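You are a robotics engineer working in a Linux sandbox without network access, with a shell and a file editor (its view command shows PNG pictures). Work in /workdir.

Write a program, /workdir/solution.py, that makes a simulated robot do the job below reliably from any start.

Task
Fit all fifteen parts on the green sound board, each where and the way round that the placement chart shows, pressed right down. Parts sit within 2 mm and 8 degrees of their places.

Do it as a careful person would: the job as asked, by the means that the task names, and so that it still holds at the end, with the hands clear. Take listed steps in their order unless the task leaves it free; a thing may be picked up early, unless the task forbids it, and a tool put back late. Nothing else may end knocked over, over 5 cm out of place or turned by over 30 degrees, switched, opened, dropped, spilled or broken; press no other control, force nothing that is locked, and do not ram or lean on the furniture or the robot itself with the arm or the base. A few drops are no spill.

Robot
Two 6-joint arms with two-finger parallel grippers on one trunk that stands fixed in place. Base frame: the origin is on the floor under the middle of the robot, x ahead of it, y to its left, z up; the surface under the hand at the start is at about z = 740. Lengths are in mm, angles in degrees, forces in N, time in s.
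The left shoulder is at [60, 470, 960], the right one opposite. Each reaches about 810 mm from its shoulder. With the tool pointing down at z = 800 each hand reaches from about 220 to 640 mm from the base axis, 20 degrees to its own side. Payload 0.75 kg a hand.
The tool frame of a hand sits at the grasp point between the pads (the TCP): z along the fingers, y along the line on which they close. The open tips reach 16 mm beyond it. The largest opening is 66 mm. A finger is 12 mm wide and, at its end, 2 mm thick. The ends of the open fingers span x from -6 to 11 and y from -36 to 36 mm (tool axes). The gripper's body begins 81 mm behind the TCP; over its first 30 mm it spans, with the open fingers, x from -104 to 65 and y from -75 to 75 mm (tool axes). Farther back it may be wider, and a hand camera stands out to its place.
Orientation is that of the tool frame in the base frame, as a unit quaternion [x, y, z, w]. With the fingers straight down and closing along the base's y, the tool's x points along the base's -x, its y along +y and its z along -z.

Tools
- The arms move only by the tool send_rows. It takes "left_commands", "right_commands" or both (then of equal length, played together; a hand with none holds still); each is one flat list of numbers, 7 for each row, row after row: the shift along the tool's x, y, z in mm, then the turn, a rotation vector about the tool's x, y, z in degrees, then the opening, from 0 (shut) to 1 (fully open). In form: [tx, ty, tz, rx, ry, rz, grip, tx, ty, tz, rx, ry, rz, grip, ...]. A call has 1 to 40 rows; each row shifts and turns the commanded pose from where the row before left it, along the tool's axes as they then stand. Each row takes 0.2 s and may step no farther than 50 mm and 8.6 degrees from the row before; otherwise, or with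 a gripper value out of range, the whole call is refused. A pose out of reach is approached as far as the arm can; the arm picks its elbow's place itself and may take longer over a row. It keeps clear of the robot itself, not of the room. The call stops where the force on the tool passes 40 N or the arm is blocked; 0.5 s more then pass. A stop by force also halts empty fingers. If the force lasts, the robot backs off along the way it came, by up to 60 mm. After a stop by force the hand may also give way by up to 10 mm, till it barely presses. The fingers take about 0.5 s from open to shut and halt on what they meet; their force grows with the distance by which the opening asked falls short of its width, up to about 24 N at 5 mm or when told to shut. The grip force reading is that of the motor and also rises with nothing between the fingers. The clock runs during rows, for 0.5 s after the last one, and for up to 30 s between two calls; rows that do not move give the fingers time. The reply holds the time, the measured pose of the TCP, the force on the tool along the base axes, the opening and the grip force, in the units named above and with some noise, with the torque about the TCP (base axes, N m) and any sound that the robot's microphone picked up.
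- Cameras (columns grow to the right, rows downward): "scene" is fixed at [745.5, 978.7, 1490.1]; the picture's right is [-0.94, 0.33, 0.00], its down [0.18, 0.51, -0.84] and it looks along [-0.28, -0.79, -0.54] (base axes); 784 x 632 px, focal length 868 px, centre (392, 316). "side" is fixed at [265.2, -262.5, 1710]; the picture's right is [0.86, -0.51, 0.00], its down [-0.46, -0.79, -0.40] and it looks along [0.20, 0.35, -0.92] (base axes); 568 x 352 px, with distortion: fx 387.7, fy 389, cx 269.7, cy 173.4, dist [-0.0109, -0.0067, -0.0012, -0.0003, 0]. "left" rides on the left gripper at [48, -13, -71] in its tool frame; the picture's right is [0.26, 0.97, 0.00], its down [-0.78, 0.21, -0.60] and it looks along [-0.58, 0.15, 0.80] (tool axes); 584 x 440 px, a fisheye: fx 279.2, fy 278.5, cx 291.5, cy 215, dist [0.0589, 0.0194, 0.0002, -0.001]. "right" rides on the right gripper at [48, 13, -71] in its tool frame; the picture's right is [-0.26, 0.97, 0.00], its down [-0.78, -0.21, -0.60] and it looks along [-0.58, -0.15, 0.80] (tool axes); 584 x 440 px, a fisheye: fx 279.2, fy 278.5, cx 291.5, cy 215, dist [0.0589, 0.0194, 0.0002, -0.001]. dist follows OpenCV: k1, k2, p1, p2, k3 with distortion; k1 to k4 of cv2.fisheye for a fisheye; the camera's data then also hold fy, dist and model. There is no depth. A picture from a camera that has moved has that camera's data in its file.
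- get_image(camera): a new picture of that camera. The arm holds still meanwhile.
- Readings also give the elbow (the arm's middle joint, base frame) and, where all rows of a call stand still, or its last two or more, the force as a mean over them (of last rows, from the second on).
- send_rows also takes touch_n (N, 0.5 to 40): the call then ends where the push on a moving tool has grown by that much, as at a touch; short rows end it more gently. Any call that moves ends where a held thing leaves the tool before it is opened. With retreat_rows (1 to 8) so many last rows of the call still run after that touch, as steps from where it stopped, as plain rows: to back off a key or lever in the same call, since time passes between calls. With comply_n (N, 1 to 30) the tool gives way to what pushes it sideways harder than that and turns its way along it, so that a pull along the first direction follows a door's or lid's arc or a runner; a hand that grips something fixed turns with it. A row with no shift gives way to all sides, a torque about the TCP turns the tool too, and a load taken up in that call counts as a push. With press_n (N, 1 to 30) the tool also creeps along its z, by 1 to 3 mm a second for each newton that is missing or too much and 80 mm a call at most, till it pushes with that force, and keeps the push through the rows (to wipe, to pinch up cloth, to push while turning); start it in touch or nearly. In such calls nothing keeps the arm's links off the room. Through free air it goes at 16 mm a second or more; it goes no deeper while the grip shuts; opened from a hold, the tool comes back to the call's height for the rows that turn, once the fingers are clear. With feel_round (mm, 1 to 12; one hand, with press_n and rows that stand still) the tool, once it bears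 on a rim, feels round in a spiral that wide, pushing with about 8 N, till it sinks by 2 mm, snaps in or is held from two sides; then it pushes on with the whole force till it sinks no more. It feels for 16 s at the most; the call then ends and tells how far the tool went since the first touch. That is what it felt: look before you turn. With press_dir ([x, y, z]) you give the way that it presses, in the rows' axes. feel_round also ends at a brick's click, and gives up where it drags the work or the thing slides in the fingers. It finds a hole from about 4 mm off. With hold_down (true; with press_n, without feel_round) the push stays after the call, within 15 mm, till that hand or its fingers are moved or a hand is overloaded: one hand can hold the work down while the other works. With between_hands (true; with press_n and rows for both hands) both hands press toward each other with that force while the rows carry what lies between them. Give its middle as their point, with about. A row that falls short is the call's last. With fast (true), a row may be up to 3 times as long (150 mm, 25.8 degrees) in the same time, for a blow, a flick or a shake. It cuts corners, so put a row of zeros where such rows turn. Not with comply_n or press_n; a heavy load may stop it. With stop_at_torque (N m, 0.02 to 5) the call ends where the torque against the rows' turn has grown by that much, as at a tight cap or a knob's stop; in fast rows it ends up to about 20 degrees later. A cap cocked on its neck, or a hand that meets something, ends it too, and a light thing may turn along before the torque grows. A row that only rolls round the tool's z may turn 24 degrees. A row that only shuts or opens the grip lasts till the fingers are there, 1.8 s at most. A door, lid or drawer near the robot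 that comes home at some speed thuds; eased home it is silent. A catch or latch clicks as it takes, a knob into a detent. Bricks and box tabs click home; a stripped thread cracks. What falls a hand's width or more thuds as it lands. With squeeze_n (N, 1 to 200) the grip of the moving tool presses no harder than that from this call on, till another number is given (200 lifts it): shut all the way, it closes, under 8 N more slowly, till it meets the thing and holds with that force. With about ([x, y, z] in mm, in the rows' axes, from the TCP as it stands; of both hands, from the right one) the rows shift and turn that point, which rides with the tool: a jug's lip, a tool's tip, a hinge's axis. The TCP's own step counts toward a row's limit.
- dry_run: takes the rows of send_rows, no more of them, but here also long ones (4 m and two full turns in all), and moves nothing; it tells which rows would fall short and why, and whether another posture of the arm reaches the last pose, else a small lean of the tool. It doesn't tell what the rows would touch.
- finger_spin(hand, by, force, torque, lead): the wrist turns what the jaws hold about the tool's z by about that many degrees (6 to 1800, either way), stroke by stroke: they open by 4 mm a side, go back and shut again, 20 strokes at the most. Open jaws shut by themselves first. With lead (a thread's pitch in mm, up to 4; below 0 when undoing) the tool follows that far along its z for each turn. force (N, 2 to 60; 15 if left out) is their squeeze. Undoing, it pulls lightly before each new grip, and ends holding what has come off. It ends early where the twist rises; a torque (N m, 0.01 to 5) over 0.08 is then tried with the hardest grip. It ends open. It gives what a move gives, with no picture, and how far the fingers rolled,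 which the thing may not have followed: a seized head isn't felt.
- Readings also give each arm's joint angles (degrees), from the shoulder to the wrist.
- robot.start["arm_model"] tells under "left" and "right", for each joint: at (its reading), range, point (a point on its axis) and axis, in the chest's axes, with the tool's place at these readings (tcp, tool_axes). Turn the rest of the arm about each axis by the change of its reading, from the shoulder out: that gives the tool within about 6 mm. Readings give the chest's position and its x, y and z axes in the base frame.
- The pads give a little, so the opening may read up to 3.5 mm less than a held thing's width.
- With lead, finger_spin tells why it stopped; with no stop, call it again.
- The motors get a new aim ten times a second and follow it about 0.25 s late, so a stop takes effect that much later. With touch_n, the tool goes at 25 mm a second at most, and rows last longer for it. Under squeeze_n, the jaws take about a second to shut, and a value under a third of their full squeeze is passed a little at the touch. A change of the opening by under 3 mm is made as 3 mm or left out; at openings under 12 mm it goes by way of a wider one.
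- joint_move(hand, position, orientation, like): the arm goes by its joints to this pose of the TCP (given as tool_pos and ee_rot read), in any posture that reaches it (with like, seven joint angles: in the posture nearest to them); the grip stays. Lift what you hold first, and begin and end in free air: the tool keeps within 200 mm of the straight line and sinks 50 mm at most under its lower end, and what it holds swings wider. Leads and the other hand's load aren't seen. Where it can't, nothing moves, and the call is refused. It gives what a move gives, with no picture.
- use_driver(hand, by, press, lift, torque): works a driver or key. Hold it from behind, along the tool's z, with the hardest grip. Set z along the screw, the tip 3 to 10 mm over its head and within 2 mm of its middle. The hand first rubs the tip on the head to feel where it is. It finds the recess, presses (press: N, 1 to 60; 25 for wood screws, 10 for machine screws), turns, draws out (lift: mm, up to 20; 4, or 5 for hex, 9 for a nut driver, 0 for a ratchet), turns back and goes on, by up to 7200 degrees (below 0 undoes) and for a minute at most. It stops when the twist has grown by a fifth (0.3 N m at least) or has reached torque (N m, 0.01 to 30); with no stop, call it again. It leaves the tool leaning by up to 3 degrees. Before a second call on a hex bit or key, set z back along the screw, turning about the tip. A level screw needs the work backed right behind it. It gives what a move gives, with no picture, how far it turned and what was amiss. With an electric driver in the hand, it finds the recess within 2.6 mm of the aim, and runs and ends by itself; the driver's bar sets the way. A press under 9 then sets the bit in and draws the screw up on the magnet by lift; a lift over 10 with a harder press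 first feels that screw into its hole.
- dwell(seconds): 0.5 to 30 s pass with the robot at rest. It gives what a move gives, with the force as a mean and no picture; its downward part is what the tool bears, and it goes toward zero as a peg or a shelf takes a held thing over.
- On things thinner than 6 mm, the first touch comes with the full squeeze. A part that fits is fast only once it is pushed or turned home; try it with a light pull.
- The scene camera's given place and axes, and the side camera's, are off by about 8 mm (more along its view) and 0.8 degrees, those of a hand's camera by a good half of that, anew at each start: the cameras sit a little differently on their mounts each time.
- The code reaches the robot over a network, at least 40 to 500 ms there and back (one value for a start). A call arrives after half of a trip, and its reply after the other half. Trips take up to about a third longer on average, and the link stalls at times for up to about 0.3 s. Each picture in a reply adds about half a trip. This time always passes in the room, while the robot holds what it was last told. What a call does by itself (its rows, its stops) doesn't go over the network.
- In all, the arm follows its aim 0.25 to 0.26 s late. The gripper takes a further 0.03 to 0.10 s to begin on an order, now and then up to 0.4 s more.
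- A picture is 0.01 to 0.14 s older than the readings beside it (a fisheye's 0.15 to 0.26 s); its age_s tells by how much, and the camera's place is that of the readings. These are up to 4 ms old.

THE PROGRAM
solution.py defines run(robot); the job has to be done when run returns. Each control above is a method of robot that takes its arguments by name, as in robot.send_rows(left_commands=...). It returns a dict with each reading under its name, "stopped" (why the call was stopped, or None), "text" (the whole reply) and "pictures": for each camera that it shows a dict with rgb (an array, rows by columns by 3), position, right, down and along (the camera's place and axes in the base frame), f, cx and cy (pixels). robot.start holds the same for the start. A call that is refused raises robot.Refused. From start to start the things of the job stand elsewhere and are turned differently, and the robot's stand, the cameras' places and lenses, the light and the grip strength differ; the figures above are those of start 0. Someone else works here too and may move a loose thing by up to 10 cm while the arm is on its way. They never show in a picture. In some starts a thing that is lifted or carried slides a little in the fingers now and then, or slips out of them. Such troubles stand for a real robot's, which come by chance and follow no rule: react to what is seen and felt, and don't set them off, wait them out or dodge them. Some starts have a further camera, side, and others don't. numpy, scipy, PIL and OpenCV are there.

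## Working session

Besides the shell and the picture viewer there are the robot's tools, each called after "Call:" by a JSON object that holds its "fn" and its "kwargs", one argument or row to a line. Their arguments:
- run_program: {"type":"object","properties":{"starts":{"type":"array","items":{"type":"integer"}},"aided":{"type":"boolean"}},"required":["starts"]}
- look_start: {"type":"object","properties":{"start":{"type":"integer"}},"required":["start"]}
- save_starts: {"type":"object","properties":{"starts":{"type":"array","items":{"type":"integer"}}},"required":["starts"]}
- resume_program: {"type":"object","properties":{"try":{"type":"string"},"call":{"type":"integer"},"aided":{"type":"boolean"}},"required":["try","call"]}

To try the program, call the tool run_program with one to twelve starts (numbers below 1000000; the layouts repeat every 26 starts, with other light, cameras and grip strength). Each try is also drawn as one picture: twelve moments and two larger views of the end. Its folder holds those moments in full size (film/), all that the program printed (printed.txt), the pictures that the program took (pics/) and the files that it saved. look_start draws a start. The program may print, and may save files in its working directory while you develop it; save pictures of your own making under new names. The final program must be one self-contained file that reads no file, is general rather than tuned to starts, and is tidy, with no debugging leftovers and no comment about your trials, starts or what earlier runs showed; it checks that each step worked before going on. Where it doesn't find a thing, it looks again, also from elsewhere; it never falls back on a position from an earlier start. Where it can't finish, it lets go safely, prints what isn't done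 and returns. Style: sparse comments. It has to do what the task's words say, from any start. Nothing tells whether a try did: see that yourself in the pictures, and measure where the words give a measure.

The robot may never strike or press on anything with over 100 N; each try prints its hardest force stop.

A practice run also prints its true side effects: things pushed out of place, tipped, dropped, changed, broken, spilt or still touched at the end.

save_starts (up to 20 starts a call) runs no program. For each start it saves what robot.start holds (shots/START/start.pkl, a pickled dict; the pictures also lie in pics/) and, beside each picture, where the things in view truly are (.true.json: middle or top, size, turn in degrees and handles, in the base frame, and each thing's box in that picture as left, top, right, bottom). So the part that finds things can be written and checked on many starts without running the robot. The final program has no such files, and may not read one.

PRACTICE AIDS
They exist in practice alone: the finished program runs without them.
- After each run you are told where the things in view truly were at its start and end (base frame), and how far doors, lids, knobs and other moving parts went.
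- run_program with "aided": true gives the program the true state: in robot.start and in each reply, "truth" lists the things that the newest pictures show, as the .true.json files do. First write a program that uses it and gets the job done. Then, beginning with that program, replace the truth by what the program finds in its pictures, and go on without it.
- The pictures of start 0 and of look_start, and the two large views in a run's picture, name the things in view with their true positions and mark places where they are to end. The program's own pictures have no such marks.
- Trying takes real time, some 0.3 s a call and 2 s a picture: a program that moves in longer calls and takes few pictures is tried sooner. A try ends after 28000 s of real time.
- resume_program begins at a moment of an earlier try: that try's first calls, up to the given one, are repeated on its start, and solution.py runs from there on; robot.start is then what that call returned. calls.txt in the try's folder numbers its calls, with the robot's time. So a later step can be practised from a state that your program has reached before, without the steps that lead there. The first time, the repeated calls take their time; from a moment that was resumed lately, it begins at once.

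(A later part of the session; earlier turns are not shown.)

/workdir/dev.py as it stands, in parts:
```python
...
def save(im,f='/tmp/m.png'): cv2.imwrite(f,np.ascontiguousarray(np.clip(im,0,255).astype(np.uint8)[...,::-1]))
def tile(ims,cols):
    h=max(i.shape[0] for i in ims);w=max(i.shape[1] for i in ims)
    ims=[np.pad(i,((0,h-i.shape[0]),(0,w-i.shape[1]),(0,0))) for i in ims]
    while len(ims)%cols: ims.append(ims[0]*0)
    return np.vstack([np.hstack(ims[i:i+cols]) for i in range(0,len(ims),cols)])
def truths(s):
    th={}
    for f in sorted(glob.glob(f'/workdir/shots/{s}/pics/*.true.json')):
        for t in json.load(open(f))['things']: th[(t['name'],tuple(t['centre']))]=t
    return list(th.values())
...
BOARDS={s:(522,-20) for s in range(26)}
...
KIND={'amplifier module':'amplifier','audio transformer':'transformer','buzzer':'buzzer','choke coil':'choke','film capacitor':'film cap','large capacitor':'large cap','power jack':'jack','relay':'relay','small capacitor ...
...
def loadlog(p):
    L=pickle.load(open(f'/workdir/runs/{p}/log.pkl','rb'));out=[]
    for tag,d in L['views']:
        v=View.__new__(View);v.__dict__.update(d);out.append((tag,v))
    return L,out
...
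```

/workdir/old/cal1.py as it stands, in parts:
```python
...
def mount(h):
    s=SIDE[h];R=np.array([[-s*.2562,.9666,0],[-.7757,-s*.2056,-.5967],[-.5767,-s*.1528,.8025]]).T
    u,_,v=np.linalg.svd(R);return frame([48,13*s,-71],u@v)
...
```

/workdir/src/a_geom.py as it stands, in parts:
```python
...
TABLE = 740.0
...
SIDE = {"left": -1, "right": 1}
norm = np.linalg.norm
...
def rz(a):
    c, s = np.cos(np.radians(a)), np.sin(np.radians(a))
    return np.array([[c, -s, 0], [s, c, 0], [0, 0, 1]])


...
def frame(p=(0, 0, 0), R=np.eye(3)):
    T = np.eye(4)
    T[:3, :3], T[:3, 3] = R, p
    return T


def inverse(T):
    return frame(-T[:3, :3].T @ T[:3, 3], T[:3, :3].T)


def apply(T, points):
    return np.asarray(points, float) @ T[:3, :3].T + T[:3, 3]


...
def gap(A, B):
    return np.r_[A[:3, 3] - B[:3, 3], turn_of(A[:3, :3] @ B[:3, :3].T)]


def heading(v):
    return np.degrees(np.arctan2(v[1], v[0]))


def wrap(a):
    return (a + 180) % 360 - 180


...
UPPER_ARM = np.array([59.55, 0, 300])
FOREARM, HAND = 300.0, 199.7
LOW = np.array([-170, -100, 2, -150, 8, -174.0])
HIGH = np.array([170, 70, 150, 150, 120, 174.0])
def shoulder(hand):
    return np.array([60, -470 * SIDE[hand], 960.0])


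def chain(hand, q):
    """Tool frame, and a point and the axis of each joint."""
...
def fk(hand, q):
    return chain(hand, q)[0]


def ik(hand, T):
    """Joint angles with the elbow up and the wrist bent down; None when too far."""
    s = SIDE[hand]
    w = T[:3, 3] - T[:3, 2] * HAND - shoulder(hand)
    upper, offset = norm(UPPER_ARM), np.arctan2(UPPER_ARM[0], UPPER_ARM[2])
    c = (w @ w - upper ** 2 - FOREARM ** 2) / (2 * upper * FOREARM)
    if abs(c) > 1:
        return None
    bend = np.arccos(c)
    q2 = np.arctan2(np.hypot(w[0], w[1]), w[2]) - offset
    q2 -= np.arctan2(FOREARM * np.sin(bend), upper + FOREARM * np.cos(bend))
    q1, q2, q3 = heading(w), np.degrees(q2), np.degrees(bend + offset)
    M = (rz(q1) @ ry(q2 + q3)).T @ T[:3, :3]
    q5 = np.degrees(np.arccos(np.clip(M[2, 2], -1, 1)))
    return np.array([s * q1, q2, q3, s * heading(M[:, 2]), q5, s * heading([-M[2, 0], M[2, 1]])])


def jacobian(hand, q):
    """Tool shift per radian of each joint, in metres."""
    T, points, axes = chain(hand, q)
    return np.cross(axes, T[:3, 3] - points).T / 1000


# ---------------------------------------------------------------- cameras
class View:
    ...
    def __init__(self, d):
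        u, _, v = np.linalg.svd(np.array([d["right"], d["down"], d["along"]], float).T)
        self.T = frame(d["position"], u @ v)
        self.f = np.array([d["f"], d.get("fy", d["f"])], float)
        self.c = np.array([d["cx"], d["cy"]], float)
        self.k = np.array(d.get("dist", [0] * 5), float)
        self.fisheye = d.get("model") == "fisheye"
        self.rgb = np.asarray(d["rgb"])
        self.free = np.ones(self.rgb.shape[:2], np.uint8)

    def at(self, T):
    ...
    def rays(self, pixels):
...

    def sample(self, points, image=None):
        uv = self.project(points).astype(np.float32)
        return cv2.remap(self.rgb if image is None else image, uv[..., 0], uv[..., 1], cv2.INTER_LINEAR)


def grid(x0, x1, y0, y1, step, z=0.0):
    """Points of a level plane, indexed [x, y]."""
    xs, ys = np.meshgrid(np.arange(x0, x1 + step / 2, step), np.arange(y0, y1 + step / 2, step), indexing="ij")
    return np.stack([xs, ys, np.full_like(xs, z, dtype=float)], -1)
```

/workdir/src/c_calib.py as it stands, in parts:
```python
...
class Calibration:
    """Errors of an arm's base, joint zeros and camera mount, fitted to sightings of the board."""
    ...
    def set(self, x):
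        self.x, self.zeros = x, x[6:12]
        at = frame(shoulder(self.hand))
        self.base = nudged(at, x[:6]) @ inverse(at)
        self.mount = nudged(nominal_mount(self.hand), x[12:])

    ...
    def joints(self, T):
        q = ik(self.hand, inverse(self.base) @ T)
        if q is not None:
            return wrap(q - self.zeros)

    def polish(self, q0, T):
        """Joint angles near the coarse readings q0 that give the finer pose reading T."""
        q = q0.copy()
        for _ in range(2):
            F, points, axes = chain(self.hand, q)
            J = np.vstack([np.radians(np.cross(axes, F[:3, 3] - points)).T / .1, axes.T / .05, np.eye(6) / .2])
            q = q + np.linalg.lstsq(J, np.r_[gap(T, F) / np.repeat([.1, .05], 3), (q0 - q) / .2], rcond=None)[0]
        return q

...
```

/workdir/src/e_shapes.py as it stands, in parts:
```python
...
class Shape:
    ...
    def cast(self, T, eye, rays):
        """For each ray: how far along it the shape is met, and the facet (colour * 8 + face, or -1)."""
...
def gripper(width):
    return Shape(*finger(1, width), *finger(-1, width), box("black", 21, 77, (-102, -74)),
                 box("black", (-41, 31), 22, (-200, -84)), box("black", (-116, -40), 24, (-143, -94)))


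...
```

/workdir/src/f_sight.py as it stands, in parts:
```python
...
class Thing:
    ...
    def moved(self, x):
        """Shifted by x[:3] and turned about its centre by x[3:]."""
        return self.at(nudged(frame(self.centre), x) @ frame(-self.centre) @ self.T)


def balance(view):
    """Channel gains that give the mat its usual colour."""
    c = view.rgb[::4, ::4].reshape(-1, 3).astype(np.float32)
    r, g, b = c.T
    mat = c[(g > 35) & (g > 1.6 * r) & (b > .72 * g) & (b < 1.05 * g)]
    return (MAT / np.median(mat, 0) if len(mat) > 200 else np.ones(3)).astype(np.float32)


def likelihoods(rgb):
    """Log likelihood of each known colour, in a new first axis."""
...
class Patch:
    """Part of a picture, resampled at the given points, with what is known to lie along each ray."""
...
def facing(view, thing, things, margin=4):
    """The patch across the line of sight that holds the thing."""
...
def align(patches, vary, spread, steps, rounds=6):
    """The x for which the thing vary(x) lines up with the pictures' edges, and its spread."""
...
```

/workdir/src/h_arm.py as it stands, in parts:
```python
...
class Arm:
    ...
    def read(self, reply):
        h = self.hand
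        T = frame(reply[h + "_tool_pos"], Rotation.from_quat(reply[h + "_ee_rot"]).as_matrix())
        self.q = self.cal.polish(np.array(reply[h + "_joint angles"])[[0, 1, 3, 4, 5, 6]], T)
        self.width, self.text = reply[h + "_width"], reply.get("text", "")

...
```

```bash
cd /workdir && cat src/f_sight.py src/h_arm.py
```

```text
# ---------------------------------------------------------------- fitting shapes to pictures

class Thing:
    def __init__(self, kind, shape, T):
        self.kind, self.shape, self.T = kind, shape, T

    @property
    def centre(self):
        return apply(self.T, self.shape.middle)

    def at(self, T):
        return Thing(self.kind, self.shape, T)

    def moved(self, x):
        """Shifted by x[:3] and turned about its centre by x[3:]."""
        return self.at(nudged(frame(self.centre), x) @ frame(-self.centre) @ self.T)


def balance(view):
    """Channel gains that give the mat its usual colour."""
    c = view.rgb[::4, ::4].reshape(-1, 3).astype(np.float32)
    r, g, b = c.T
    mat = c[(g > 35) & (g > 1.6 * r) & (b > .72 * g) & (b < 1.05 * g)]
    return (MAT / np.median(mat, 0) if len(mat) > 200 else np.ones(3)).astype(np.float32)


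def likelihoods(rgb):
    """Log likelihood of each known colour, in a new first axis."""
    x, out = np.log(rgb + 12), []
    for *usual, bright, hue in COLOURS.values():
        usual = np.array(usual, np.float32)
        d, along = x - np.log(usual + 12), usual / (usual + 12)
        along /= norm(along)
        lit = d @ along
        off = (lit / (1.73 * bright)) ** 2 + ((d * d).sum(-1) - lit ** 2) / hue ** 2
        out.append(-3.5 * np.log1p(off / 4) - float(np.log(bright * hue * hue)))
    return np.array(out)


def blur(image, sigma):
    return cv2.GaussianBlur(image, (0, 0), sigma, borderType=cv2.BORDER_REPLICATE)


class Patch:
    """Part of a picture, resampled at the given points, with what is known to lie along each ray."""

    def __init__(self, view, points, things):
        self.eye, self.rays = view.T[:3, 3], points - view.T[:3, 3]
        self.rgb = view.sample(points).astype(np.float32) * balance(view)
        self.valid = view.sample(points, view.free) > 0
        i, j = np.array(points.shape[:2]) // 2
        uv = view.project(points[i:i + 2, j:j + 2])
        self.area = abs(np.linalg.det([uv[1, 0] - uv[0, 0], uv[0, 1] - uv[0, 0]]))
        self.depth = np.where(self.rays[..., 2] < 0, (TABLE - 3 - self.eye[2]) / self.rays[..., 2], np.inf)
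        self.behind = np.zeros(self.depth.shape, np.int16)
        for thing in things:
            depth, facet = thing.shape.cast(thing.T, self.eye, self.rays)
            self.behind = np.where(depth < self.depth, facet // 8, self.behind)
            self.depth = np.minimum(depth, self.depth)

    def render(self, thing):
        depth, facet = thing.shape.cast(thing.T, self.eye, self.rays)
        return np.where(depth < self.depth + .01, facet, -1)

    def evidence(self):
        """For each colour, how much better it explains each cell than what is known to be there."""
        like = likelihoods(self.rgb)
        known = np.max([np.where(cv2.dilate((self.behind == c).astype(np.uint8), np.ones((3, 3))), like[c], -99)
                        for c in np.unique(self.behind)], 0)
        return (np.clip(like - known, -6, 6) * self.valid * self.area).astype(np.float32)

    def score(self, thing):
        facet = self.render(thing)
        return np.take_along_axis(self.evidence, facet[None] // 8, 0)[0][facet >= 0].sum()

    def palette(self, facets):
        """Paint for a rendering: each facet's colour as the picture shows it nearby."""
        pixel = self.area ** -.5
        paints = {}
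        for f in np.unique(facets):
            pure = (blur((facets == f).astype(np.float32), pixel) ** 4 * self.valid)[..., None]
            total = blur(np.concatenate([self.rgb * pure, pure], -1), 2.5 * pixel) + 1e-4 * np.dstack(
                [self.rgb, np.ones_like(pure)])
            paints[f] = total[..., :3] / total[..., 3:]

        def paint(facets):
            image = self.rgb.copy()
            for f, colour in paints.items():
                np.copyto(image, colour, where=(facets == f)[..., None])
            return blur(image, pixel)
        return paint


def facing(view, thing, things, margin=4):
    """The patch across the line of sight that holds the thing."""
    eye, centre = view.T[:3, 3], thing.centre
    sight = centre - eye
    a = np.cross(sight, [.31, .52, .8])
    axes = np.array([a / norm(a), np.cross(sight, a) / norm(sight) / norm(a)])
    corners = apply(thing.T, thing.shape.corners) - eye
    flat = corners @ axes.T * (sight @ sight / (corners @ sight))[:, None]
    low, high = flat.min(0) - margin, flat.max(0) + margin
    step = max(.7 * norm(sight) / view.f[0], (high - low).max() / 170)
    return Patch(view, centre + grid(low[0], high[0], low[1], high[1], step)[..., :2] @ axes, things)


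def align(patches, vary, spread, steps, rounds=6):
    """The x for which the thing vary(x) lines up with the pictures' edges, and its spread."""
    x, slopes = np.zeros(len(steps)), {}
    for n in range(rounds):
        H, g = np.diag(np.asarray(spread, float) ** -2), -x / np.square(spread)
        for patch in patches:
            facets, pixel = patch.render(vary(x)), patch.area ** -.5
            paint = patch.palette(facets)
            drawn = paint(facets)
            if n % 2 == 0:
                slopes[patch] = [(patch.render(vary(x + d)), patch.render(vary(x - d))) for d in np.diag(steps)]
            J = np.array([(paint(a) - paint(b)) / (2 * s) for (a, b), s in zip(slopes[patch], steps)])
            miss = blur(patch.rgb, .6 * pixel) - drawn
            contrast = blur(sum(d * d for d in np.gradient(drawn, axis=(0, 1))).sum(-1), pixel) * pixel ** 2
            weight = patch.valid * patch.area / (30 + contrast + .3 * blur((miss * miss).sum(-1), pixel))
            weighed = (J * weight[..., None]).reshape(len(x), -1)
            H, g = H + weighed @ J.reshape(len(x), -1).T, g + weighed @ miss.ravel()
        step = np.clip(1.3 * np.linalg.solve(H, g), -3 * np.array(steps), 3 * np.array(steps))
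        x = x + step
        if abs(step / steps).max() < .08:
            break
    return x, np.sqrt(np.diag(np.linalg.inv(H)))


# ---------------------------------------------------------------- an arm

class Setback(Exception):
    """A step did not work; the arm is where the step left it."""


class Arm:
    """Moves by joint angles, allowing for the joints' sag and play."""

    PLAY = np.array([.125, .85, .32, .1, .19, .13])
    SAG = np.array([0, -.45, .1, 0, 0, 0])
    TURN_BACK = np.array([2, 12, 4, 1, 1, .5])
    STIFFNESS = np.array([43, 265, 227, 30, 37, 10.0])
    REST = np.array([0, -10, 100, 0, 85, 0.0])

    def __init__(self, robot, hand):
        self.robot, self.hand, self.cal = robot, hand, Calibration(hand)
        self.opening, self.load = WIDEST, None
        self.read(robot.start)
        self.aim, self.way = self.q.copy(), np.zeros(6)
        camera = fk(hand, self.q) @ nominal_mount(hand)
        self.camera_bias = np.array(robot.start["pictures"][hand]["position"]) - camera[:3, 3]

    def read(self, reply):
        h = self.hand
        T = frame(reply[h + "_tool_pos"], Rotation.from_quat(reply[h + "_ee_rot"]).as_matrix())
        self.q = self.cal.polish(np.array(reply[h + "_joint angles"])[[0, 1, 3, 4, 5, 6]], T)
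        self.width, self.text = reply[h + "_width"], reply.get("text", "")

    @property
    def pose(self):
        return self.cal.tool(self.q)

    def rows_to(self, aim, pace):
        count = int(abs(aim - self.aim).max() / 12) + 1
        while True:
            poses = [fk(self.hand, q) for q in np.linspace(self.aim, aim, count + 1)]
            steps = [inverse(a) @ b for a, b in zip(poses, poses[1:])]
            rows = [np.r_[s[:3, 3], turn_of(s[:3, :3]), self.opening / WIDEST] for s in steps]
            excess = max(max(norm(r[:3]) / pace, norm(r[3:6]) / 8.5) for r in rows)
            if excess <= 1:
                return rows
            count = int(count * excess) + 1

    def send(self, aims, pace=48, rest=0, **options):
        rows = []
        for aim in aims:
            rows += self.rows_to(aim, pace)
            self.aim = aim
        rows += [np.r_[np.zeros(6), self.opening / WIDEST]] * rest
        for i in range(0, len(rows), 40):
            reply = self.robot.send_rows(**{self.hand + "_commands": np.ravel(rows[i:i + 40]).tolist()}, **options)
            self.read(reply)
            if reply["stopped"]:
                self.aim, self.way = self.q.copy(), np.zeros(6)
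                raise Setback(f"{self.hand} arm stopped: {reply['stopped']}")

    def follow(self, path, pace=48, rest=3):
        """Go through these joint angles, each joint led by as much as it trails now."""
        aims, last = [], self.q
        lead = self.aim - self.q - self.PLAY * self.way
        for q in path:
            self.way = np.where(abs(q - last) > .1, np.sign(q - last), self.way)
            aims.append(q + lead + self.PLAY * self.way)
            last = q
        self.send(aims, pace, rest)
        if rest:
            self.aim = self.q + self.SAG + self.PLAY * self.way

    def nudge(self, error, weights):
        """One small step against a pose error; a joint turns back only where that pays."""
        T, points, axes = chain(self.hand, self.q)
        J = np.vstack([np.radians(np.cross(axes, T[:3, 3] - points)).T, axes.T]) * weights[:, None]
        A, b = np.vstack([J, np.eye(6)]), np.r_[error * weights, np.zeros(6)]
        options = []
        for way in itertools.product((-1, 1), repeat=6):
            step, left = nnls(A * way, b)
            way = np.where(step > 0, way, self.way)
            options.append((left ** 2 + self.TURN_BACK @ (way != self.way), step * way, way))
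        _, step, way = min(options, key=lambda o: o[0])
        aim, self.way = self.aim + step + self.PLAY * .85 * (way - self.way), way
        self.send([aim], rest=2)

    def home_in(self, T, within=.4, tries=8):
        for _ in range(tries):
            error = gap(T, self.pose)
            if norm(error[:3]) < within and norm(error[3:]) < 3 * within:
                return
            self.nudge(error * .9, np.repeat([6, 1.5], 3))

    def look(self):
        view = View(self.robot.get_image(camera=self.hand)["pictures"][self.hand])
        read = shifted(view.T, -self.camera_bias) @ inverse(nominal_mount(self.hand))
        self.q = view.q = self.cal.polish(self.q, read)
        view.T, view.hand, view.width = self.pose @ self.cal.mount, self.hand, self.width
        return view
```

```bash
cd /workdir && cat x4.py && cat dev.py
```

```text
import pickle
def reach_ok(q, m=4):
    return q is not None and (q > LOW + m).all() and (q < HIGH - m).all() and q[4] > 15 and q[2] > 18
def aim_camera(arm, target, az, lean, up, dist, pixel):
    R = leaning(az, lean, up); M = arm.cal.mount
    d = R @ M[:3, :3] @ np.r_[pixel, 1]; d /= norm(d)
    return frame(target - d * dist - R @ M[:3, 3], R), d
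def hop(arm, q, rest=4):
    path = [q]
    low = min(arm.cal.tool(k)[2, 3] for k in np.linspace(arm.q, q, 12))
    if abs(q - arm.q).max() > 35 or low < min(arm.pose[2, 3], arm.cal.tool(q)[2, 3]) - 5:
        a, b = arm.q.copy(), q.copy(); a[1] -= 12; b[1] -= 12; path = [a, b, q]
    arm.follow(path, rest=rest)
def run(robot):
    np.set_printoptions(precision=2, suppress=True, linewidth=200)
    board = max((spot_board(View(d)) for d in robot.start["pictures"].values()), key=lambda b: b[0])[1]
    board = frame(board[:3, 3])
    arms = {h: Arm(robot, h) for h in SIDE}
    log = dict(views=[], settle=[], truth={})
    for a in arms.values(): a.follow([a.REST])
    rng = np.random.default_rng(0)
    def note(tag, v, arm):
        log['views'].append((tag, dict(v.__dict__)))
    first = True
    for h in ('right', 'left') if board[1, 3] < 0 else ('left', 'right'):
        arm = arms[h]; cands = []
        radial = heading(board[:3, 3] - shoulder(h))
        for k in range(6000):
            up = k % 2; dist = rng.uniform(150, 330)
            T, d = aim_camera(arm, board[:3, 3], radial + rng.uniform(-70, 70), rng.uniform(10, 60), up, dist, [0, -.45 + .3 * up])
            q = ik(h, T)
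            if reach_ok(q) and T[2, 3] > 835 and T[0, 3] < board[0, 3] + 60 and d[2] < -.5: cands.append((dist / (-d[2]) ** .5, up, q))
        chosen = []
        for up in (0, 1):
            c = sorted([x for x in cands if x[1] == up], key=lambda x: x[0]); c = c[:max(30, len(c) // 3)]
            Q = np.array([x[2] for x in c]); pick = [Q[0]]
            while len(pick) < 4: pick.append(Q[np.min([norm((Q - p) * [2, 1, 1, 1, 2, 1], axis=1) for p in pick], 0).argmax()])
            chosen += sorted(pick, key=lambda q: q[5]); print(h, up, len(c), c[0][0], c[-1][0])
        seen = []
        for q in chosen:
            hop(arm, q); v = arm.look(); note('cal', v, arm)
            got = find_holes(v.at(inverse(board) @ v.T))
            print(h, q.round(), got and len(got[1]))
            if got:
                if first:
                    B = v.T @ inverse(got[0].T); board = frame(np.r_[B[:2, 3], BOARD_TOP]); first = False
                arm.cal.sightings.append((v.q, got[0].T)); arm.cal.fit(board)
        print(h, board[:3, 3], arm.cal.x, abs(arm.cal.misses(board)).max(0))
        hop(arm, arm.REST)
    log['board'] = board; log['cal'] = {h: (a.cal.x, a.cal.sightings) for h, a in arms.items()}
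    R, L = arms['right'], arms['left']
    T = frame([430, -20, 900], leaning(60, 35, 0)); hop(R, R.cal.joints(T))
    h = 'right'
    d = R.pose[:3, :3].T @ [.3, .4, -.866]
    for name, row in (('none', [0] * 6), ('roll.3', [0, 0, 0, 0, 0, .3]), ('roll1', [0, 0, 0, 0, 0, 1]), ('z1', [0, 0, 1, 0, 0, 0]), ('y1', [0, 1, 0, 0, 0, 0]), ('y.3', [0, .3, 0, 0, 0, 0]), ('y3', [0, 3, 0, 0, 0, 0]), ('none', [0] * 6)):
        E = []
        for k in range(9):
            P = R.pose
            R.read(robot.send_rows(right_commands=row + [1] + [0, 0, 0, 0, 0, 0, 1] * 2)); E.append(gap(R.pose, P))
        print(name, np.mean(E[2:], 0)[:3], np.std(E[2:], 0))
    R.aim = R.q + R.SAG
    T = frame([430, -20, 900], leaning(45, 25, 0)); hop(R, R.cal.joints(T))
    target = T[:3, 3] - T[:3, 2] * 40
    best = None
    for k in range(4000):
        V, d = aim_camera(L, target, rng.uniform(-110, 0), rng.uniform(10, 90), k % 2, 230, [0, -.25]); q = L.cal.joints(V)
        if reach_ok(q) and V[2, 3] > 800:
            c = abs(d @ T[:3, 2]) + abs(d @ T[:3, 0])
            if best is None or c < best[0]: best = (c, q)
    print(best); hop(L, best[1])
    q0 = R.q.copy()
    for roll, opening in ((0, 66), (0, 0), (90, 66), (90, 20), (90, 0), (150, 0), (-90, 20), (-45, 20)):
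        q = q0.copy(); q[5] += roll; R.opening = opening; R.follow([q], rest=5)
        v = L.look(); v.other = R.pose; v.other_width = R.width; note('grip', v, L)
        if roll == 90: note('own', R.look(), R)
    pickle.dump(log, open('log.pkl', 'wb'))
import pickle,time,sys,glob,json,os
for _f in sorted(glob.glob('/workdir/src/[a-y]_*.py')): exec(compile(open(_f).read(),_f,'exec'))
np.set_printoptions(precision=2,suppress=True,linewidth=200)
def loadview(f):
    d=json.load(open(f[:-4]+'.json'));d['rgb']=cv2.imread(f)[...,::-1].copy();return View(d)
def save(im,f='/tmp/m.png'): cv2.imwrite(f,np.ascontiguousarray(np.clip(im,0,255).astype(np.uint8)[...,::-1]))
def tile(ims,cols):
    h=max(i.shape[0] for i in ims);w=max(i.shape[1] for i in ims)
    ims=[np.pad(i,((0,h-i.shape[0]),(0,w-i.shape[1]),(0,0))) for i in ims]
    while len(ims)%cols: ims.append(ims[0]*0)
    return np.vstack([np.hstack(ims[i:i+cols]) for i in range(0,len(ims),cols)])
def truths(s):
    th={}
    for f in sorted(glob.glob(f'/workdir/shots/{s}/pics/*.true.json')):
        for t in json.load(open(f))['things']: th[(t['name'],tuple(t['centre']))]=t
    return list(th.values())
def calview(s,h,d):
    x,bias=pickle.load(open('/workdir/calx.pkl','rb'))[s,h];C=Calibration(h);C.set(x);v=View(d)
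    q=ik(h,shifted(v.T,-bias)@inverse(nominal_mount(h)))
    if q is None:return None
    return v.at(C.tool(q)@C.mount)
def zoom(v,p,r=24,n=260,up=Z):
    d=np.array(p,float)-v.T[:3,3];d/=norm(d);a=np.cross(d,up);a/=norm(a);b=np.cross(d,a)
    g=np.linspace(-r,r,n);P=np.array(p)+g[None,:,None]*a+g[:,None,None]*b
    uv=v.project(P).astype(np.float32);return cv2.remap(v.rgb,uv[...,0],uv[...,1],cv2.INTER_CUBIC)
BOARDS={s:(522,-20) for s in range(26)}
for _s in (1,4,6,7,11,17,19,20,24):BOARDS[_s]=(522,-120)
BOARDS.update({5:(572,-70),9:(572,-120),14:(572,-20),22:(522,-220)})
KIND={'amplifier module':'amplifier','audio transformer':'transformer','buzzer':'buzzer','choke coil':'choke','film capacitor':'film cap','large capacitor':'large cap','power jack':'jack','relay':'relay','small capacitor':'small cap','terminal block':'terminal','voice module':'voice module','volume control':'volume'}
def plot(series,w=260,h=260,title=''):
    im=np.full((h,w,3),255,np.uint8);al=np.vstack([np.c_[x,y] for x,y in series]);lo,hi=al.min(0),al.max(0);hi=hi+1e-9
    cols=[(200,0,0),(0,140,0),(0,0,220),(200,120,0),(150,0,150),(0,150,150),(0,0,0)]
    for k,(x,y) in enumerate(series):
        p=((np.c_[x,y]-lo)/(hi-lo)*[w-20,-(h-40)]+[10,h-20]).astype(np.int32)
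        cv2.polylines(im,[p],False,cols[k%7],1,cv2.LINE_AA)
        for a in p: cv2.circle(im,tuple(map(int,a)),2,cols[k%7],-1)
    cv2.putText(im,f'{title} x {lo[0]:.2f}..{hi[0]:.2f} y {lo[1]:.2f}..{hi[1]:.2f}',(2,12),0,.35,(0,0,0),1);return im
def loadlog(p):
    L=pickle.load(open(f'/workdir/runs/{p}/log.pkl','rb'));out=[]
    for tag,d in L['views']:
        v=View.__new__(View);v.__dict__.update(d);out.append((tag,v))
    return L,out
def overlay(view,thing,things=(),n=200,r=None,others=()):
    r=r or thing.shape.radius+2;p=thing.centre
    d=p-view.T[:3,3];d/=norm(d);a=np.cross(d,[.02,0,1]);a/=norm(a);b=np.cross(d,a)
    g=np.linspace(-r,r,n);P=p+g[None,:,None]*a+g[:,None,None]*b
    uv=view.project(P).astype(np.float32);im=cv2.remap(view.rgb,uv[...,0],uv[...,1],cv2.INTER_CUBIC)
    im=(np.clip(im*balance(view)*1.1,0,255)/255)**.8*255
    for t,col in [(thing,(255,0,255))]+[(o,(255,255,0)) for o in others]:
        f=t.shape.cast(t.T,view.T[:3,3],P-view.T[:3,3])[1]
        e=(f!=np.roll(f,1,0))|(f!=np.roll(f,1,1));e&=(np.indices(f.shape).sum(0)%4<2);im[e]=col
    return im.astype(np.uint8)
def rest_pose(shape,R,p,z=TABLE):
    c=np.vstack([np.array(list(itertools.product(*zip(q['low'],q['high'])))) for q in shape.pieces])@R.T
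    m=R@shape.middle;return frame([p[0]-m[0],p[1]-m[1],z-c[:,2].min()],R)
```

View /workdir/start0/pics/000_scene.png

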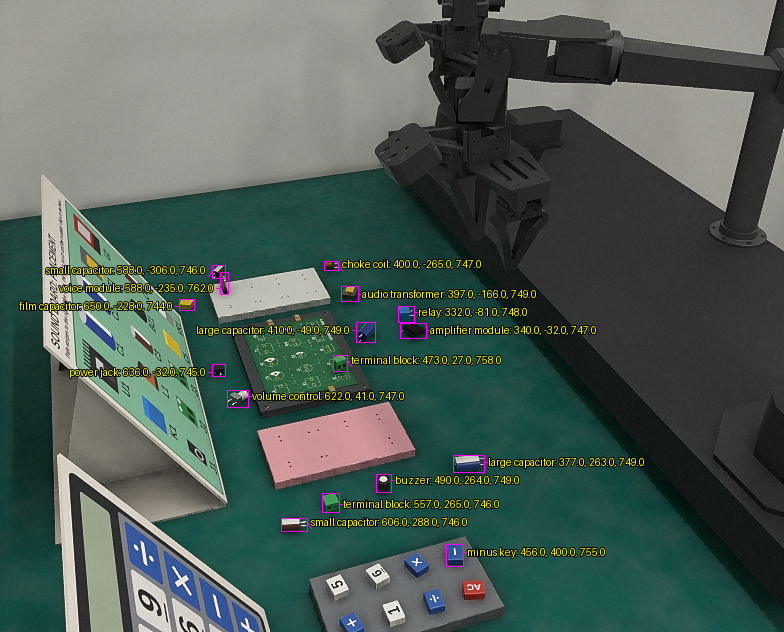

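```bash
cd /workdir && cat t_boot.py && cat x1.py | sed -n 40,120p && cat old/e12.py | head -120 && ls runs | tail -8
```

```text
exec(open('/workdir/dev.py').read())
FACES={'upright':np.eye(3),'front':ry(90),'back':ry(-90),'right':rx(-90),'left':rx(90)}
data=[]
for s in (4,9,13,22,2):
    L,V=loadlog(f'020_start{s}');off=L['board'][:3,3]-np.r_[BOARDS[s],754]
    for t in L['truth']:
        vs=[v for tag,v in V if tag==(t['name'],tuple(t['centre']))]
        if len(vs)<2 or (s,t['name']) in ((4,'choke coil'),(9,'film capacitor')): continue
        k=KIND[t['name']];sh=PARTS[k];p=np.array(t['centre'])+off
        for v in vs: v.free[:]=1;v.free[[0,-1]]=0;v.free[:,[0,-1]]=0
        ps=[Patch(v,grid(-40,40,-40,40,.8)+p,[]) for v in vs]
        t0=time.time();c=[]
        for fn,F in FACES.items():
            if (fn=='upright')!=(t['tilt']<45):continue
            for yaw in range(4):
                R=rz(t['yaw']+90*yaw)@F
                if fn!='upright': a=np.cross(Z,R[:,2]);R=turn(a*(t['tilt']-90))@R
                th=Thing(k,sh,frame(p-R@sh.middle,R));c.append((sum(q.score(th) for q in ps),fn,yaw,th))
        c.sort(key=lambda c:-c[0]);th=c[0][3];t1=time.time()
        x,sd=align([facing(v,th,[]) for v in vs],th.moved,[2,2,2,5,5,5],[.4,.4,.4,2,2,2],8)
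        print(s,k,t['tilt'],[(int(a[0]),a[1],a[2]) for a in c[:2]],x,sd[[0,5]],round(t1-t0,2),round(time.time()-t1,2))
        data.append((s,k,th.moved(x).T,[v.__dict__ for v in vs],c[0][1]))
pickle.dump(data,open('boot.pkl','wb'))
        seen = []
        for q in chosen:
            hop(arm, q); v = arm.look(); note('cal', v, arm)
            got = find_holes(v.at(inverse(board) @ v.T))
            print(h, q.round(), got and len(got[1]))
            if got:
                if first:
                    B = v.T @ inverse(got[0].T); board = frame(np.r_[B[:2, 3], BOARD_TOP]); first = False
                arm.cal.sightings.append((v.q, got[0].T)); arm.cal.fit(board)
        print(h, board[:3, 3], arm.cal.x, abs(arm.cal.misses(board)).max(0))
        hop(arm, arm.REST)
    log['board'] = board; log['cal'] = {h: (a.cal.x, a.cal.sightings) for h, a in arms.items()}
    things = {}
    for cam in robot.start['pictures']:
        if cam in SIDE: continue
        r = robot.get_image(camera=cam); note('fixed', View(r['pictures'][cam]), None)
        for t in r['truth']: things[t['name'], tuple(t['centre'])] = t
    for t in robot.start['truth']: things[t['name'], tuple(t['centre'])] = t
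    log['truth'] = list(things.values())
    parts = [t for t in things.values() if 'key' not in t['name'] and 'tray' not in t['name'] and 'size' in t and max(t['size']) < 50]
    for h, arm in arms.items():
        for y in ((150, 330) if h == 'left' else (-60, -250, -440)):
            for x in (380, 600):
                for lean in range(30, 70, 5):
                    p = np.array([x, y, TABLE]); T, d = aim_camera(arm, p, heading(p - shoulder(h)), lean, True, 300, [0, -.1]); q = arm.cal.joints(T)
                    if reach_ok(q): hop(arm, q); note('survey', arm.look(), arm); break
        mine = [t for t in parts if (t['centre'][1] > -20) == (h == 'left')]
        jobs = []
        for t in mine:
            p = np.array(t['centre']); radial = heading(p - shoulder(h))
            for up, daz, lean, dist, px in ((1, 0, 35, 140, -.3), (0, -50, 35, 140, -.45), (0, 50, 35, 140, -.45)):
                for k in np.linspace(1, 0, 6):
                    T, d = aim_camera(arm, p, radial + daz * k, lean + 15 * (1 - k), up, dist + 30 * (1 - k), [0, px]); q = arm.cal.joints(T)
                    if reach_ok(q) and T[2, 3] > 795 and T[0, 3] < board[0, 3] + 135: jobs.append((-up, p[1] * (1 - 2 * up), t, T, q)); break
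        for n, (_, _, t, T, q) in enumerate(sorted(jobs, key=lambda j: j[:2])):
            hop(arm, q, 2 if n % 3 == 0 else 4)
            if n % 3 == 0:
                errs = [gap(arm.pose, T)]
                for k in range(4): arm.follow([q]); errs.append(gap(arm.pose, T))
                log['settle'].append((q, np.array(errs))); print(norm(np.array(errs)[:, :3], axis=1), norm(np.array(errs)[:, 3:], axis=1))
            note((t['name'], tuple(t['centre'])), arm.look(), arm)
        hop(arm, arm.REST)
        pickle.dump(log, open('log.pkl', 'wb'))
O=np.array([0,-.5,0,.15,-.55,0,.1]);W=np.array([.15,.85,0,.3,.3,.28,.35])
KP=np.array([43,265,1,227,30,37,10.])
def jac(h,q):
    p,R=fk(h,q);J=[]
    for k in range(7):
        d=q.copy();d[k]+=1e-3;p1,R1=fk(h,d);J.append((p1-p)/np.radians(1e-3)/1000*(k!=2))
    return np.array(J).T
def run(robot):
    np.set_printoptions(precision=1,suppress=True,linewidth=200)
    A=Arm(robot,'right');h='right';A.g=0
    A.cp=np.array([560.12, -81.23, 784.17]);A.cR=Rot.from_rotvec(np.array([-1945.46,1903.7,569.04])/1000).as_matrix()
    R=A.R.copy();o=O.copy();log=[]
    def send(c,n=1):
        c0=ik(h,A.cp,A.cR);A.play([fk(h,c0+(c-c0)*(k+1)/n) for k in range(n)])
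        log.append((c,ik(h,A.p,A.R),A.f,A.r['right_moment']));pickle.dump(log,open('log.pkl','wb'))
    def mv(p):
        t=ik(h,p,R);q=ik(h,A.p,A.R);send(t+o+W*np.clip((t-q)/.06,-1,1))
    def T():
        A.look();t=[t for t in (A.truth or []) if t['name']=='voice module'][0];return t['centre'],t['yaw'],t['tilt']
    def snd(): return [l for l in A.r['text'].split('\n') if not l.startswith(('left','right','chest','time'))]
    c=np.array([558.9,-82.8,772.4])
    for z in (6,4,3,2,1,0,-1,-2): mv(c+[0,0,z]);print(z,A.p-c,A.f)
    print(T())
    e=np.zeros(3)
    for k,F in enumerate([1,2,3,4,6,8,10,12,14,16,18,20,22,24,16,8,0]):
        e[:2]+=.7*(c-A.p)[:2]
        t=ik(h,np.r_[c[:2],A.p[2]]+e,R)
        send(t+o+[0,.85,0,0,0,0,0]+np.degrees(jac(h,t).T@[0,0,-F]/KP))
        print(F,A.cp-c,A.p-c,A.f,snd(),T() if k%2 else '')
    A.grip(.25);print(T())
020_start2
020_start22
020_start4
020_start9
021_start13
021_start2
022_start2
023_start0
```

```bash
cd /workdir && python - <<'EOF'
import re
s=open('src/a_geom.py').read()
a=s.index('def ik(hand, T):');b=s.index('def jacobian')
s=s[:a]+'''def ik(hand, T):
    """Joint angles for one frame or a stack of them, elbow up and wrist bent down; NaN when too far."""
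    s = SIDE[hand]
    w = T[..., :3, 3] - T[..., :3, 2] * HAND - shoulder(hand)
    upper, offset = norm(UPPER_ARM), np.arctan2(UPPER_ARM[0], UPPER_ARM[2])
    c = ((w * w).sum(-1) - upper ** 2 - FOREARM ** 2) / (2 * upper * FOREARM)
    bend = np.arccos(np.clip(c, -1, 1))
    q1, q3 = np.arctan2(w[..., 1], w[..., 0]), bend + offset
    q2 = np.arctan2(np.hypot(w[..., 0], w[..., 1]), w[..., 2]) - offset
    q2 = q2 - np.arctan2(FOREARM * np.sin(bend), upper + FOREARM * np.cos(bend))
    forearm = Rotation.from_euler("ZY", np.stack([q1, q2 + q3], -1)).as_matrix()
    M = forearm.swapaxes(-1, -2) @ T[..., :3, :3]
    q = [s * q1, q2, q3, s * np.arctan2(M[..., 1, 2], M[..., 0, 2]), np.arccos(np.clip(M[..., 2, 2], -1, 1)),
         s * np.arctan2(M[..., 2, 1], -M[..., 2, 0])]
    return np.where((abs(c) < 1)[..., None], np.degrees(np.stack(q, -1)), np.nan)


def leeway(q):
    """Degrees left to the nearest joint limit; negative when out of reach."""
    return np.nan_to_num(np.minimum(q - LOW, HIGH - q).min(-1), nan=-99)


'''+s[b:]
s=s.replace('LOW = np.array([-170, -100, 2, -150, 8, -174.0])','LOW = np.array([-170, -100, 18, -150, 14, -174.0])')
s=s.replace('''    """Tool shift per radian of each joint, in metres."""
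    T, points, axes = chain(hand, q)
    return np.cross(axes, T[:3, 3] - points).T / 1000''','''    """Tool shift and turn per degree of each joint."""
    T, points, axes = chain(hand, q)
    return np.vstack([np.radians(np.cross(axes, T[:3, 3] - points)).T, axes.T])''')
s=s.replace('''        self.free = np.ones(self.rgb.shape[:2], np.uint8)
''','''        self.free = np.pad(np.ones(np.subtract(self.rgb.shape[:2], 8), np.uint8), 4)
''')
open('src/a_geom.py','w').write(s)
s=open('src/c_calib.py').read()
s=s.replace('''        q = ik(self.hand, inverse(self.base) @ T)
        if q is not None:
            return wrap(q - self.zeros)''','''        return wrap(ik(self.hand, inverse(self.base) @ T) - self.zeros)''')
s=s.replace('''            F, points, axes = chain(self.hand, q)
            J = np.vstack([np.radians(np.cross(axes, F[:3, 3] - points)).T / .1, axes.T / .05, np.eye(6) / .2])
            q = q + np.linalg.lstsq(J, np.r_[gap(T, F) / np.repeat([.1, .05], 3), (q0 - q) / .2], rcond=None)[0]''','''            J = np.vstack([jacobian(self.hand, q) / noise[:, None], np.eye(6) / .2])
            q = q + np.linalg.lstsq(J, np.r_[gap(T, fk(self.hand, q)) / noise, (q0 - q) / .2], rcond=None)[0]''')
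s=s.replace("        q = q0.copy()\n","        q, noise = q0.copy(), np.repeat([.1, .05], 3)\n")
open('src/c_calib.py','w').write(s)
EOF
cat > src/d_colours.py <<'EOF'


# ---------------------------------------------------------------- colours

MAT = np.array([36, 90, 79.0])
# Usual red, green and blue beside a mat of the above colour; spread of brightness and of hue.
COLOURS = {
    "mat": (35, 87, 77, .24, .06), "black": (30, 31, 29, .42, .06), "holder": (52, 55, 54, .38, .06),
    "metal": (112, 124, 118, .4, .07), "white": (170, 172, 165, .3, .045), "grey": (56, 82, 73, .48, .17),
    "sky": (36, 82, 132, .4, .12), "navy": (21, 37, 74, .3, .12), "green": (47, 108, 60, .42, .08),
    "yellow": (145, 123, 30, .42, .12), "copper": (102, 52, 18, .45, .14), "brown": (47, 31, 24, .35, .08),
    "red": (100, 38, 34, .32, .09), "pink": (200, 156, 158, .3, .05), "board": (56, 118, 72, .3, .1),
    "shiny": (38, 58, 52, .35, .11),
}
EOF
python - <<'EOF'
exec(open('/workdir/dev.py').read())
import numpy as np
P=[];
for s in range(26):
    for t in truths(s):
        if t['name'] in KIND: P.append(np.r_[t['centre'],np.array(t['centre'][:2])-BOARDS[s]])
P=np.array(P);print(P.min(0),P.max(0),len(P))
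L,V=loadlog('020_start13')
print([ (tag if isinstance(tag,str) else 'c') for tag,v in V])
print(V[0][1].__dict__.keys())
save(tile([cv2.resize(v.rgb,None,fx=.6,fy=.6,interpolation=cv2.INTER_AREA) for tag,v in V if tag=='survey'],4))
EOF
```

```text
[ 262. -541.  744. -260. -330.] [727. 332. 765. 185. 352.] 390
['cal', 'cal', 'cal', 'cal', 'cal', 'cal', 'cal', 'cal', 'cal', 'cal', 'cal', 'cal', 'cal', 'cal', 'cal', 'cal', 'fixed', 'fixed', 'survey', 'survey', 'survey', 'survey', 'c', 'c', 'c', 'c', 'c', 'c', 'c', 'c', 'c', 'c', 'c', 'c', 'c', 'c', 'c', 'c', 'c', 'c', 'c', 'c', 'survey', 'survey', 'survey', 'survey', 'survey', 'survey', 'c', 'c', 'c', 'c', 'c', 'c', 'c', 'c', 'c', 'c']
dict_keys(['T', 'f', 'c', 'k', 'fisheye', 'rgb', 'free', 'q', 'hand', 'width'])
```

View /tmp/m.png

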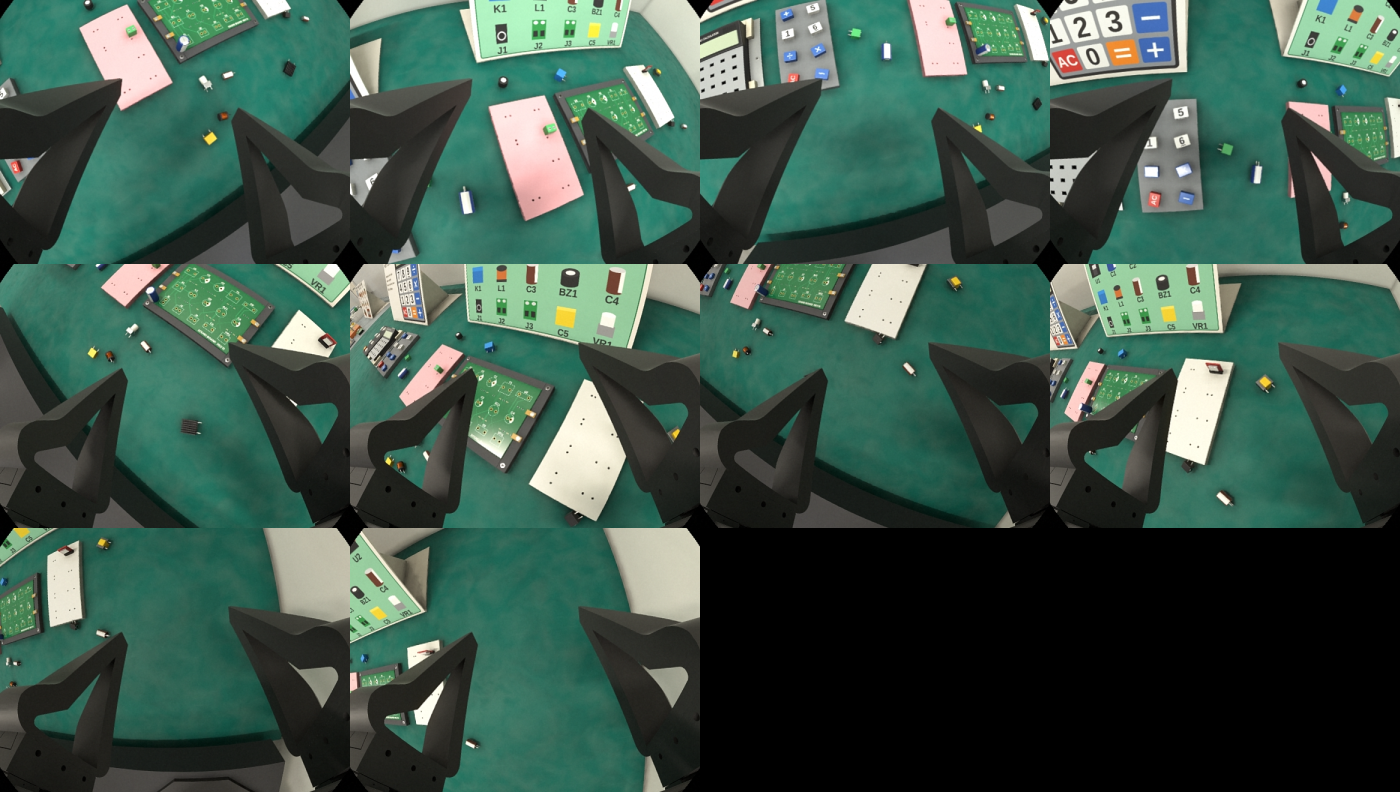

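```bash
cd /workdir && cat > src/g_bench.py <<'EOF'


# ---------------------------------------------------------------- what lies on the table

AREA = (220, 800, -680, 560)


def clear_pixels(view, mount, width):
    """Where a hand camera sees past its own fingers."""
    pixels = np.indices(view.free.shape)[::-1, ::4, ::4].transpose(1, 2, 0) + 1.5
    hidden = gripper(width).cast(np.eye(4), mount[:3, 3], view.at(mount).rays(pixels))[1] >= 0
    hidden |= norm(pixels - view.c, axis=-1) > 1.17 * view.f[0]
    hidden = cv2.dilate(hidden.astype(np.uint8), np.ones((3, 3)))
    return view.free & (1 - cv2.resize(hidden, view.free.shape[::-1], interpolation=cv2.INTER_NEAREST))


def disc(radius):
    return cv2.getStructuringElement(cv2.MORPH_ELLIPSE, (2 * radius + 1,) * 2)


def cells(points):
    """Indices into a map of the area with one cell a millimetre."""
    i = np.clip(points[..., 0] - AREA[0] + .5, 0, AREA[1] - AREA[0])
    j = np.clip(points[..., 1] - AREA[2] + .5, 0, AREA[3] - AREA[2])
    return i.astype(int), j.astype(int)


def relief(things):
    """Map of the heights of the things' tops."""
    heights = np.full((AREA[1] - AREA[0] + 1, AREA[3] - AREA[2] + 1), TABLE, np.float32)
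    for thing in things:
        corners = apply(thing.T, thing.shape.corners)
        low, high = np.floor(corners.min(0)), np.ceil(corners.max(0))
        points, eye = grid(low[0], high[0], low[1], high[1], 1, TABLE), thing.centre + 3000 * Z
        depth = thing.shape.cast(thing.T, eye, points - eye)[0]
        heights[cells(points)] = np.maximum(heights[cells(points)], eye[2] - depth * (eye[2] - TABLE))
    return heights


def find_pad(colour, views):
    points, votes = grid(*AREA, 3, TABLE + 12), []
    for view in views:
        like = likelihoods(view.sample(points).astype(np.float32) * balance(view))
        shows = (like.argmax(0) == list(COLOURS).index(colour)) * 2. - 1
        votes.append(shows * view.sample(points, view.free) * 300 / norm(points - view.T[:3, 3], axis=-1))
    votes, n = np.tanh(np.sum(votes, 0)).astype(np.float32), 79
    offsets = (np.indices((n, n)).transpose(1, 2, 0) - n // 2) * 3
    best = (.9, None)
    for yaw in range(-90, 90, 3):
        outside = (abs(offsets @ rz(yaw)[:2, :2]) - [90, 50]).max(-1)
        inner, rim = outside < 0, (outside >= 0) & (outside < 12)
        score = cv2.filter2D(votes, -1, inner / inner.sum() - rim / rim.sum())
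        at = np.unravel_index(score.argmax(), score.shape)
        if score[at] > best[0]:
            best = (score[at], Thing(colour, PADS[colour], frame(points[at] - 12 * Z, rz(yaw))))
    pad = best[1]
    if pad:
        near = sorted(views, key=lambda v: norm(v.T[:3, 3] - pad.centre) / (.01 + v.sees(pad.centre, 60)))[:3]
        vary = lambda x: pad.moved([x[0], x[1], 0, 0, 0, x[2]])
        return vary(align([facing(v, pad, [], 8) for v in near], vary, [5, 5, 5], [1, 1, 1])[0])


def strangeness(views, points, things):
    """How clearly the pictures show something other than the known things at the points, and how well they see."""
    total, weights = 0, 1e-6
    for view in views:
        patch = Patch(view, points, things)
        weight = patch.valid * (250 / norm(patch.rays, axis=-1)) ** 2
        odd = np.delete(patch.evidence, MAT_LIKE, 0).max(0) / patch.area
        total, weights = total + weight * np.clip(odd - 2, -3, 2), weights + weight
    return total / weights, weights


MAT_LIKE = [list(COLOURS).index(c) for c in ("mat", "grey", "shiny")]
EOF
python - <<'EOF'
s=open('/workdir/src/a_geom.py').read()
s=s.replace('''    def sample(self, points, image=None):''','''    def sees(self, point, radius):
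        """The share of a level square round the point that is in clear view."""
        return self.sample(grid(-radius, radius, -radius, radius, radius / 3) + point, self.free).mean()

    def sample(self, points, image=None):''')
open('/workdir/src/a_geom.py','w').write(s)
s=open('/workdir/dev.py').read()
s+='''
def prep(s):
    L,V=loadlog(f'020_start{s}')
    for tag,v in V:
        if tag=='fixed': continue
        C=Calibration(v.hand);C.set(L['cal'][v.hand][0]);v.free=np.pad(np.ones(np.subtract(v.rgb.shape[:2],8),np.uint8),4);v.free=clear_pixels(v,C.mount,v.width)
    off=L['board'][:3,3]-np.r_[BOARDS[s],754]
    L['parts']=[(KIND[t['name']],np.array(t['centre'])+off,t) for t in L['truth'] if t['name'] in KIND]
    return L,V
'''
open('/workdir/dev.py','w').write(s)
EOF
cat > t_surv.py <<'EOF'
exec(open('/workdir/dev.py').read())
ims=[]
for s in (13,22,9,4):
    t0=time.time();L,V=prep(s);vs=[v for tag,v in V if tag=='survey'];t1=time.time()
    pads=[p for p in (find_pad(c,vs) for c in PADS) if p];t2=time.time()
    things=[Thing('holder',HOLDER,L['board'])]+pads
    H=relief(things);pts=grid(*AREA,2);pts[...,2]=H[::2,::2]+6
    odd,w=strangeness(vs,pts,things);t3=time.time()
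    print(s,[(p.centre,heading(p.T[:3,0])) for p in pads],t1-t0,t2-t1,t3-t2)
    im=np.dstack([(odd+3)*50]*3);im[w<.2]=(0,0,90);im=im.astype(np.uint8).copy()
    for k,p,t in L['parts']: cv2.circle(im,(int((p[1]-AREA[2])/2),int((p[0]-AREA[0])/2)),11,(255,0,0),1)
    ims.append(im[::-1,::-1])
save(tile(ims,2))
EOF
python t_surv.py
```

```text
13 [(array([ 542.83, -203.48,  746.  ]), np.float64(-0.5013994723069356))] 0.7561044692993164 4.913961410522461 3.6739842891693115
22 [(array([ 533.86, -394.65,  746.  ]), np.float64(-0.14221691780046442)), (array([534.  , -15.63, 746.  ]), np.float64(0.16808997852529775))] 0.8175935745239258 5.048833847045898 2.7297492027282715
9 [(array([ 574.35, -319.86,  746.  ]), np.float64(-0.05078799630153675)), (array([575.55,  60.23, 746.  ]), np.float64(0.0701715386588304))] 0.7132740020751953 4.867721319198608 2.6176655292510986
4 [(array([ 508.62, -300.46,  746.  ]), np.float64(-0.03386732248164505)), (array([509.08,  79.03, 746.  ]), np.float64(-0.04692492519403712))] 0.9046709537506104 5.094499588012695 3.540182113647461
```

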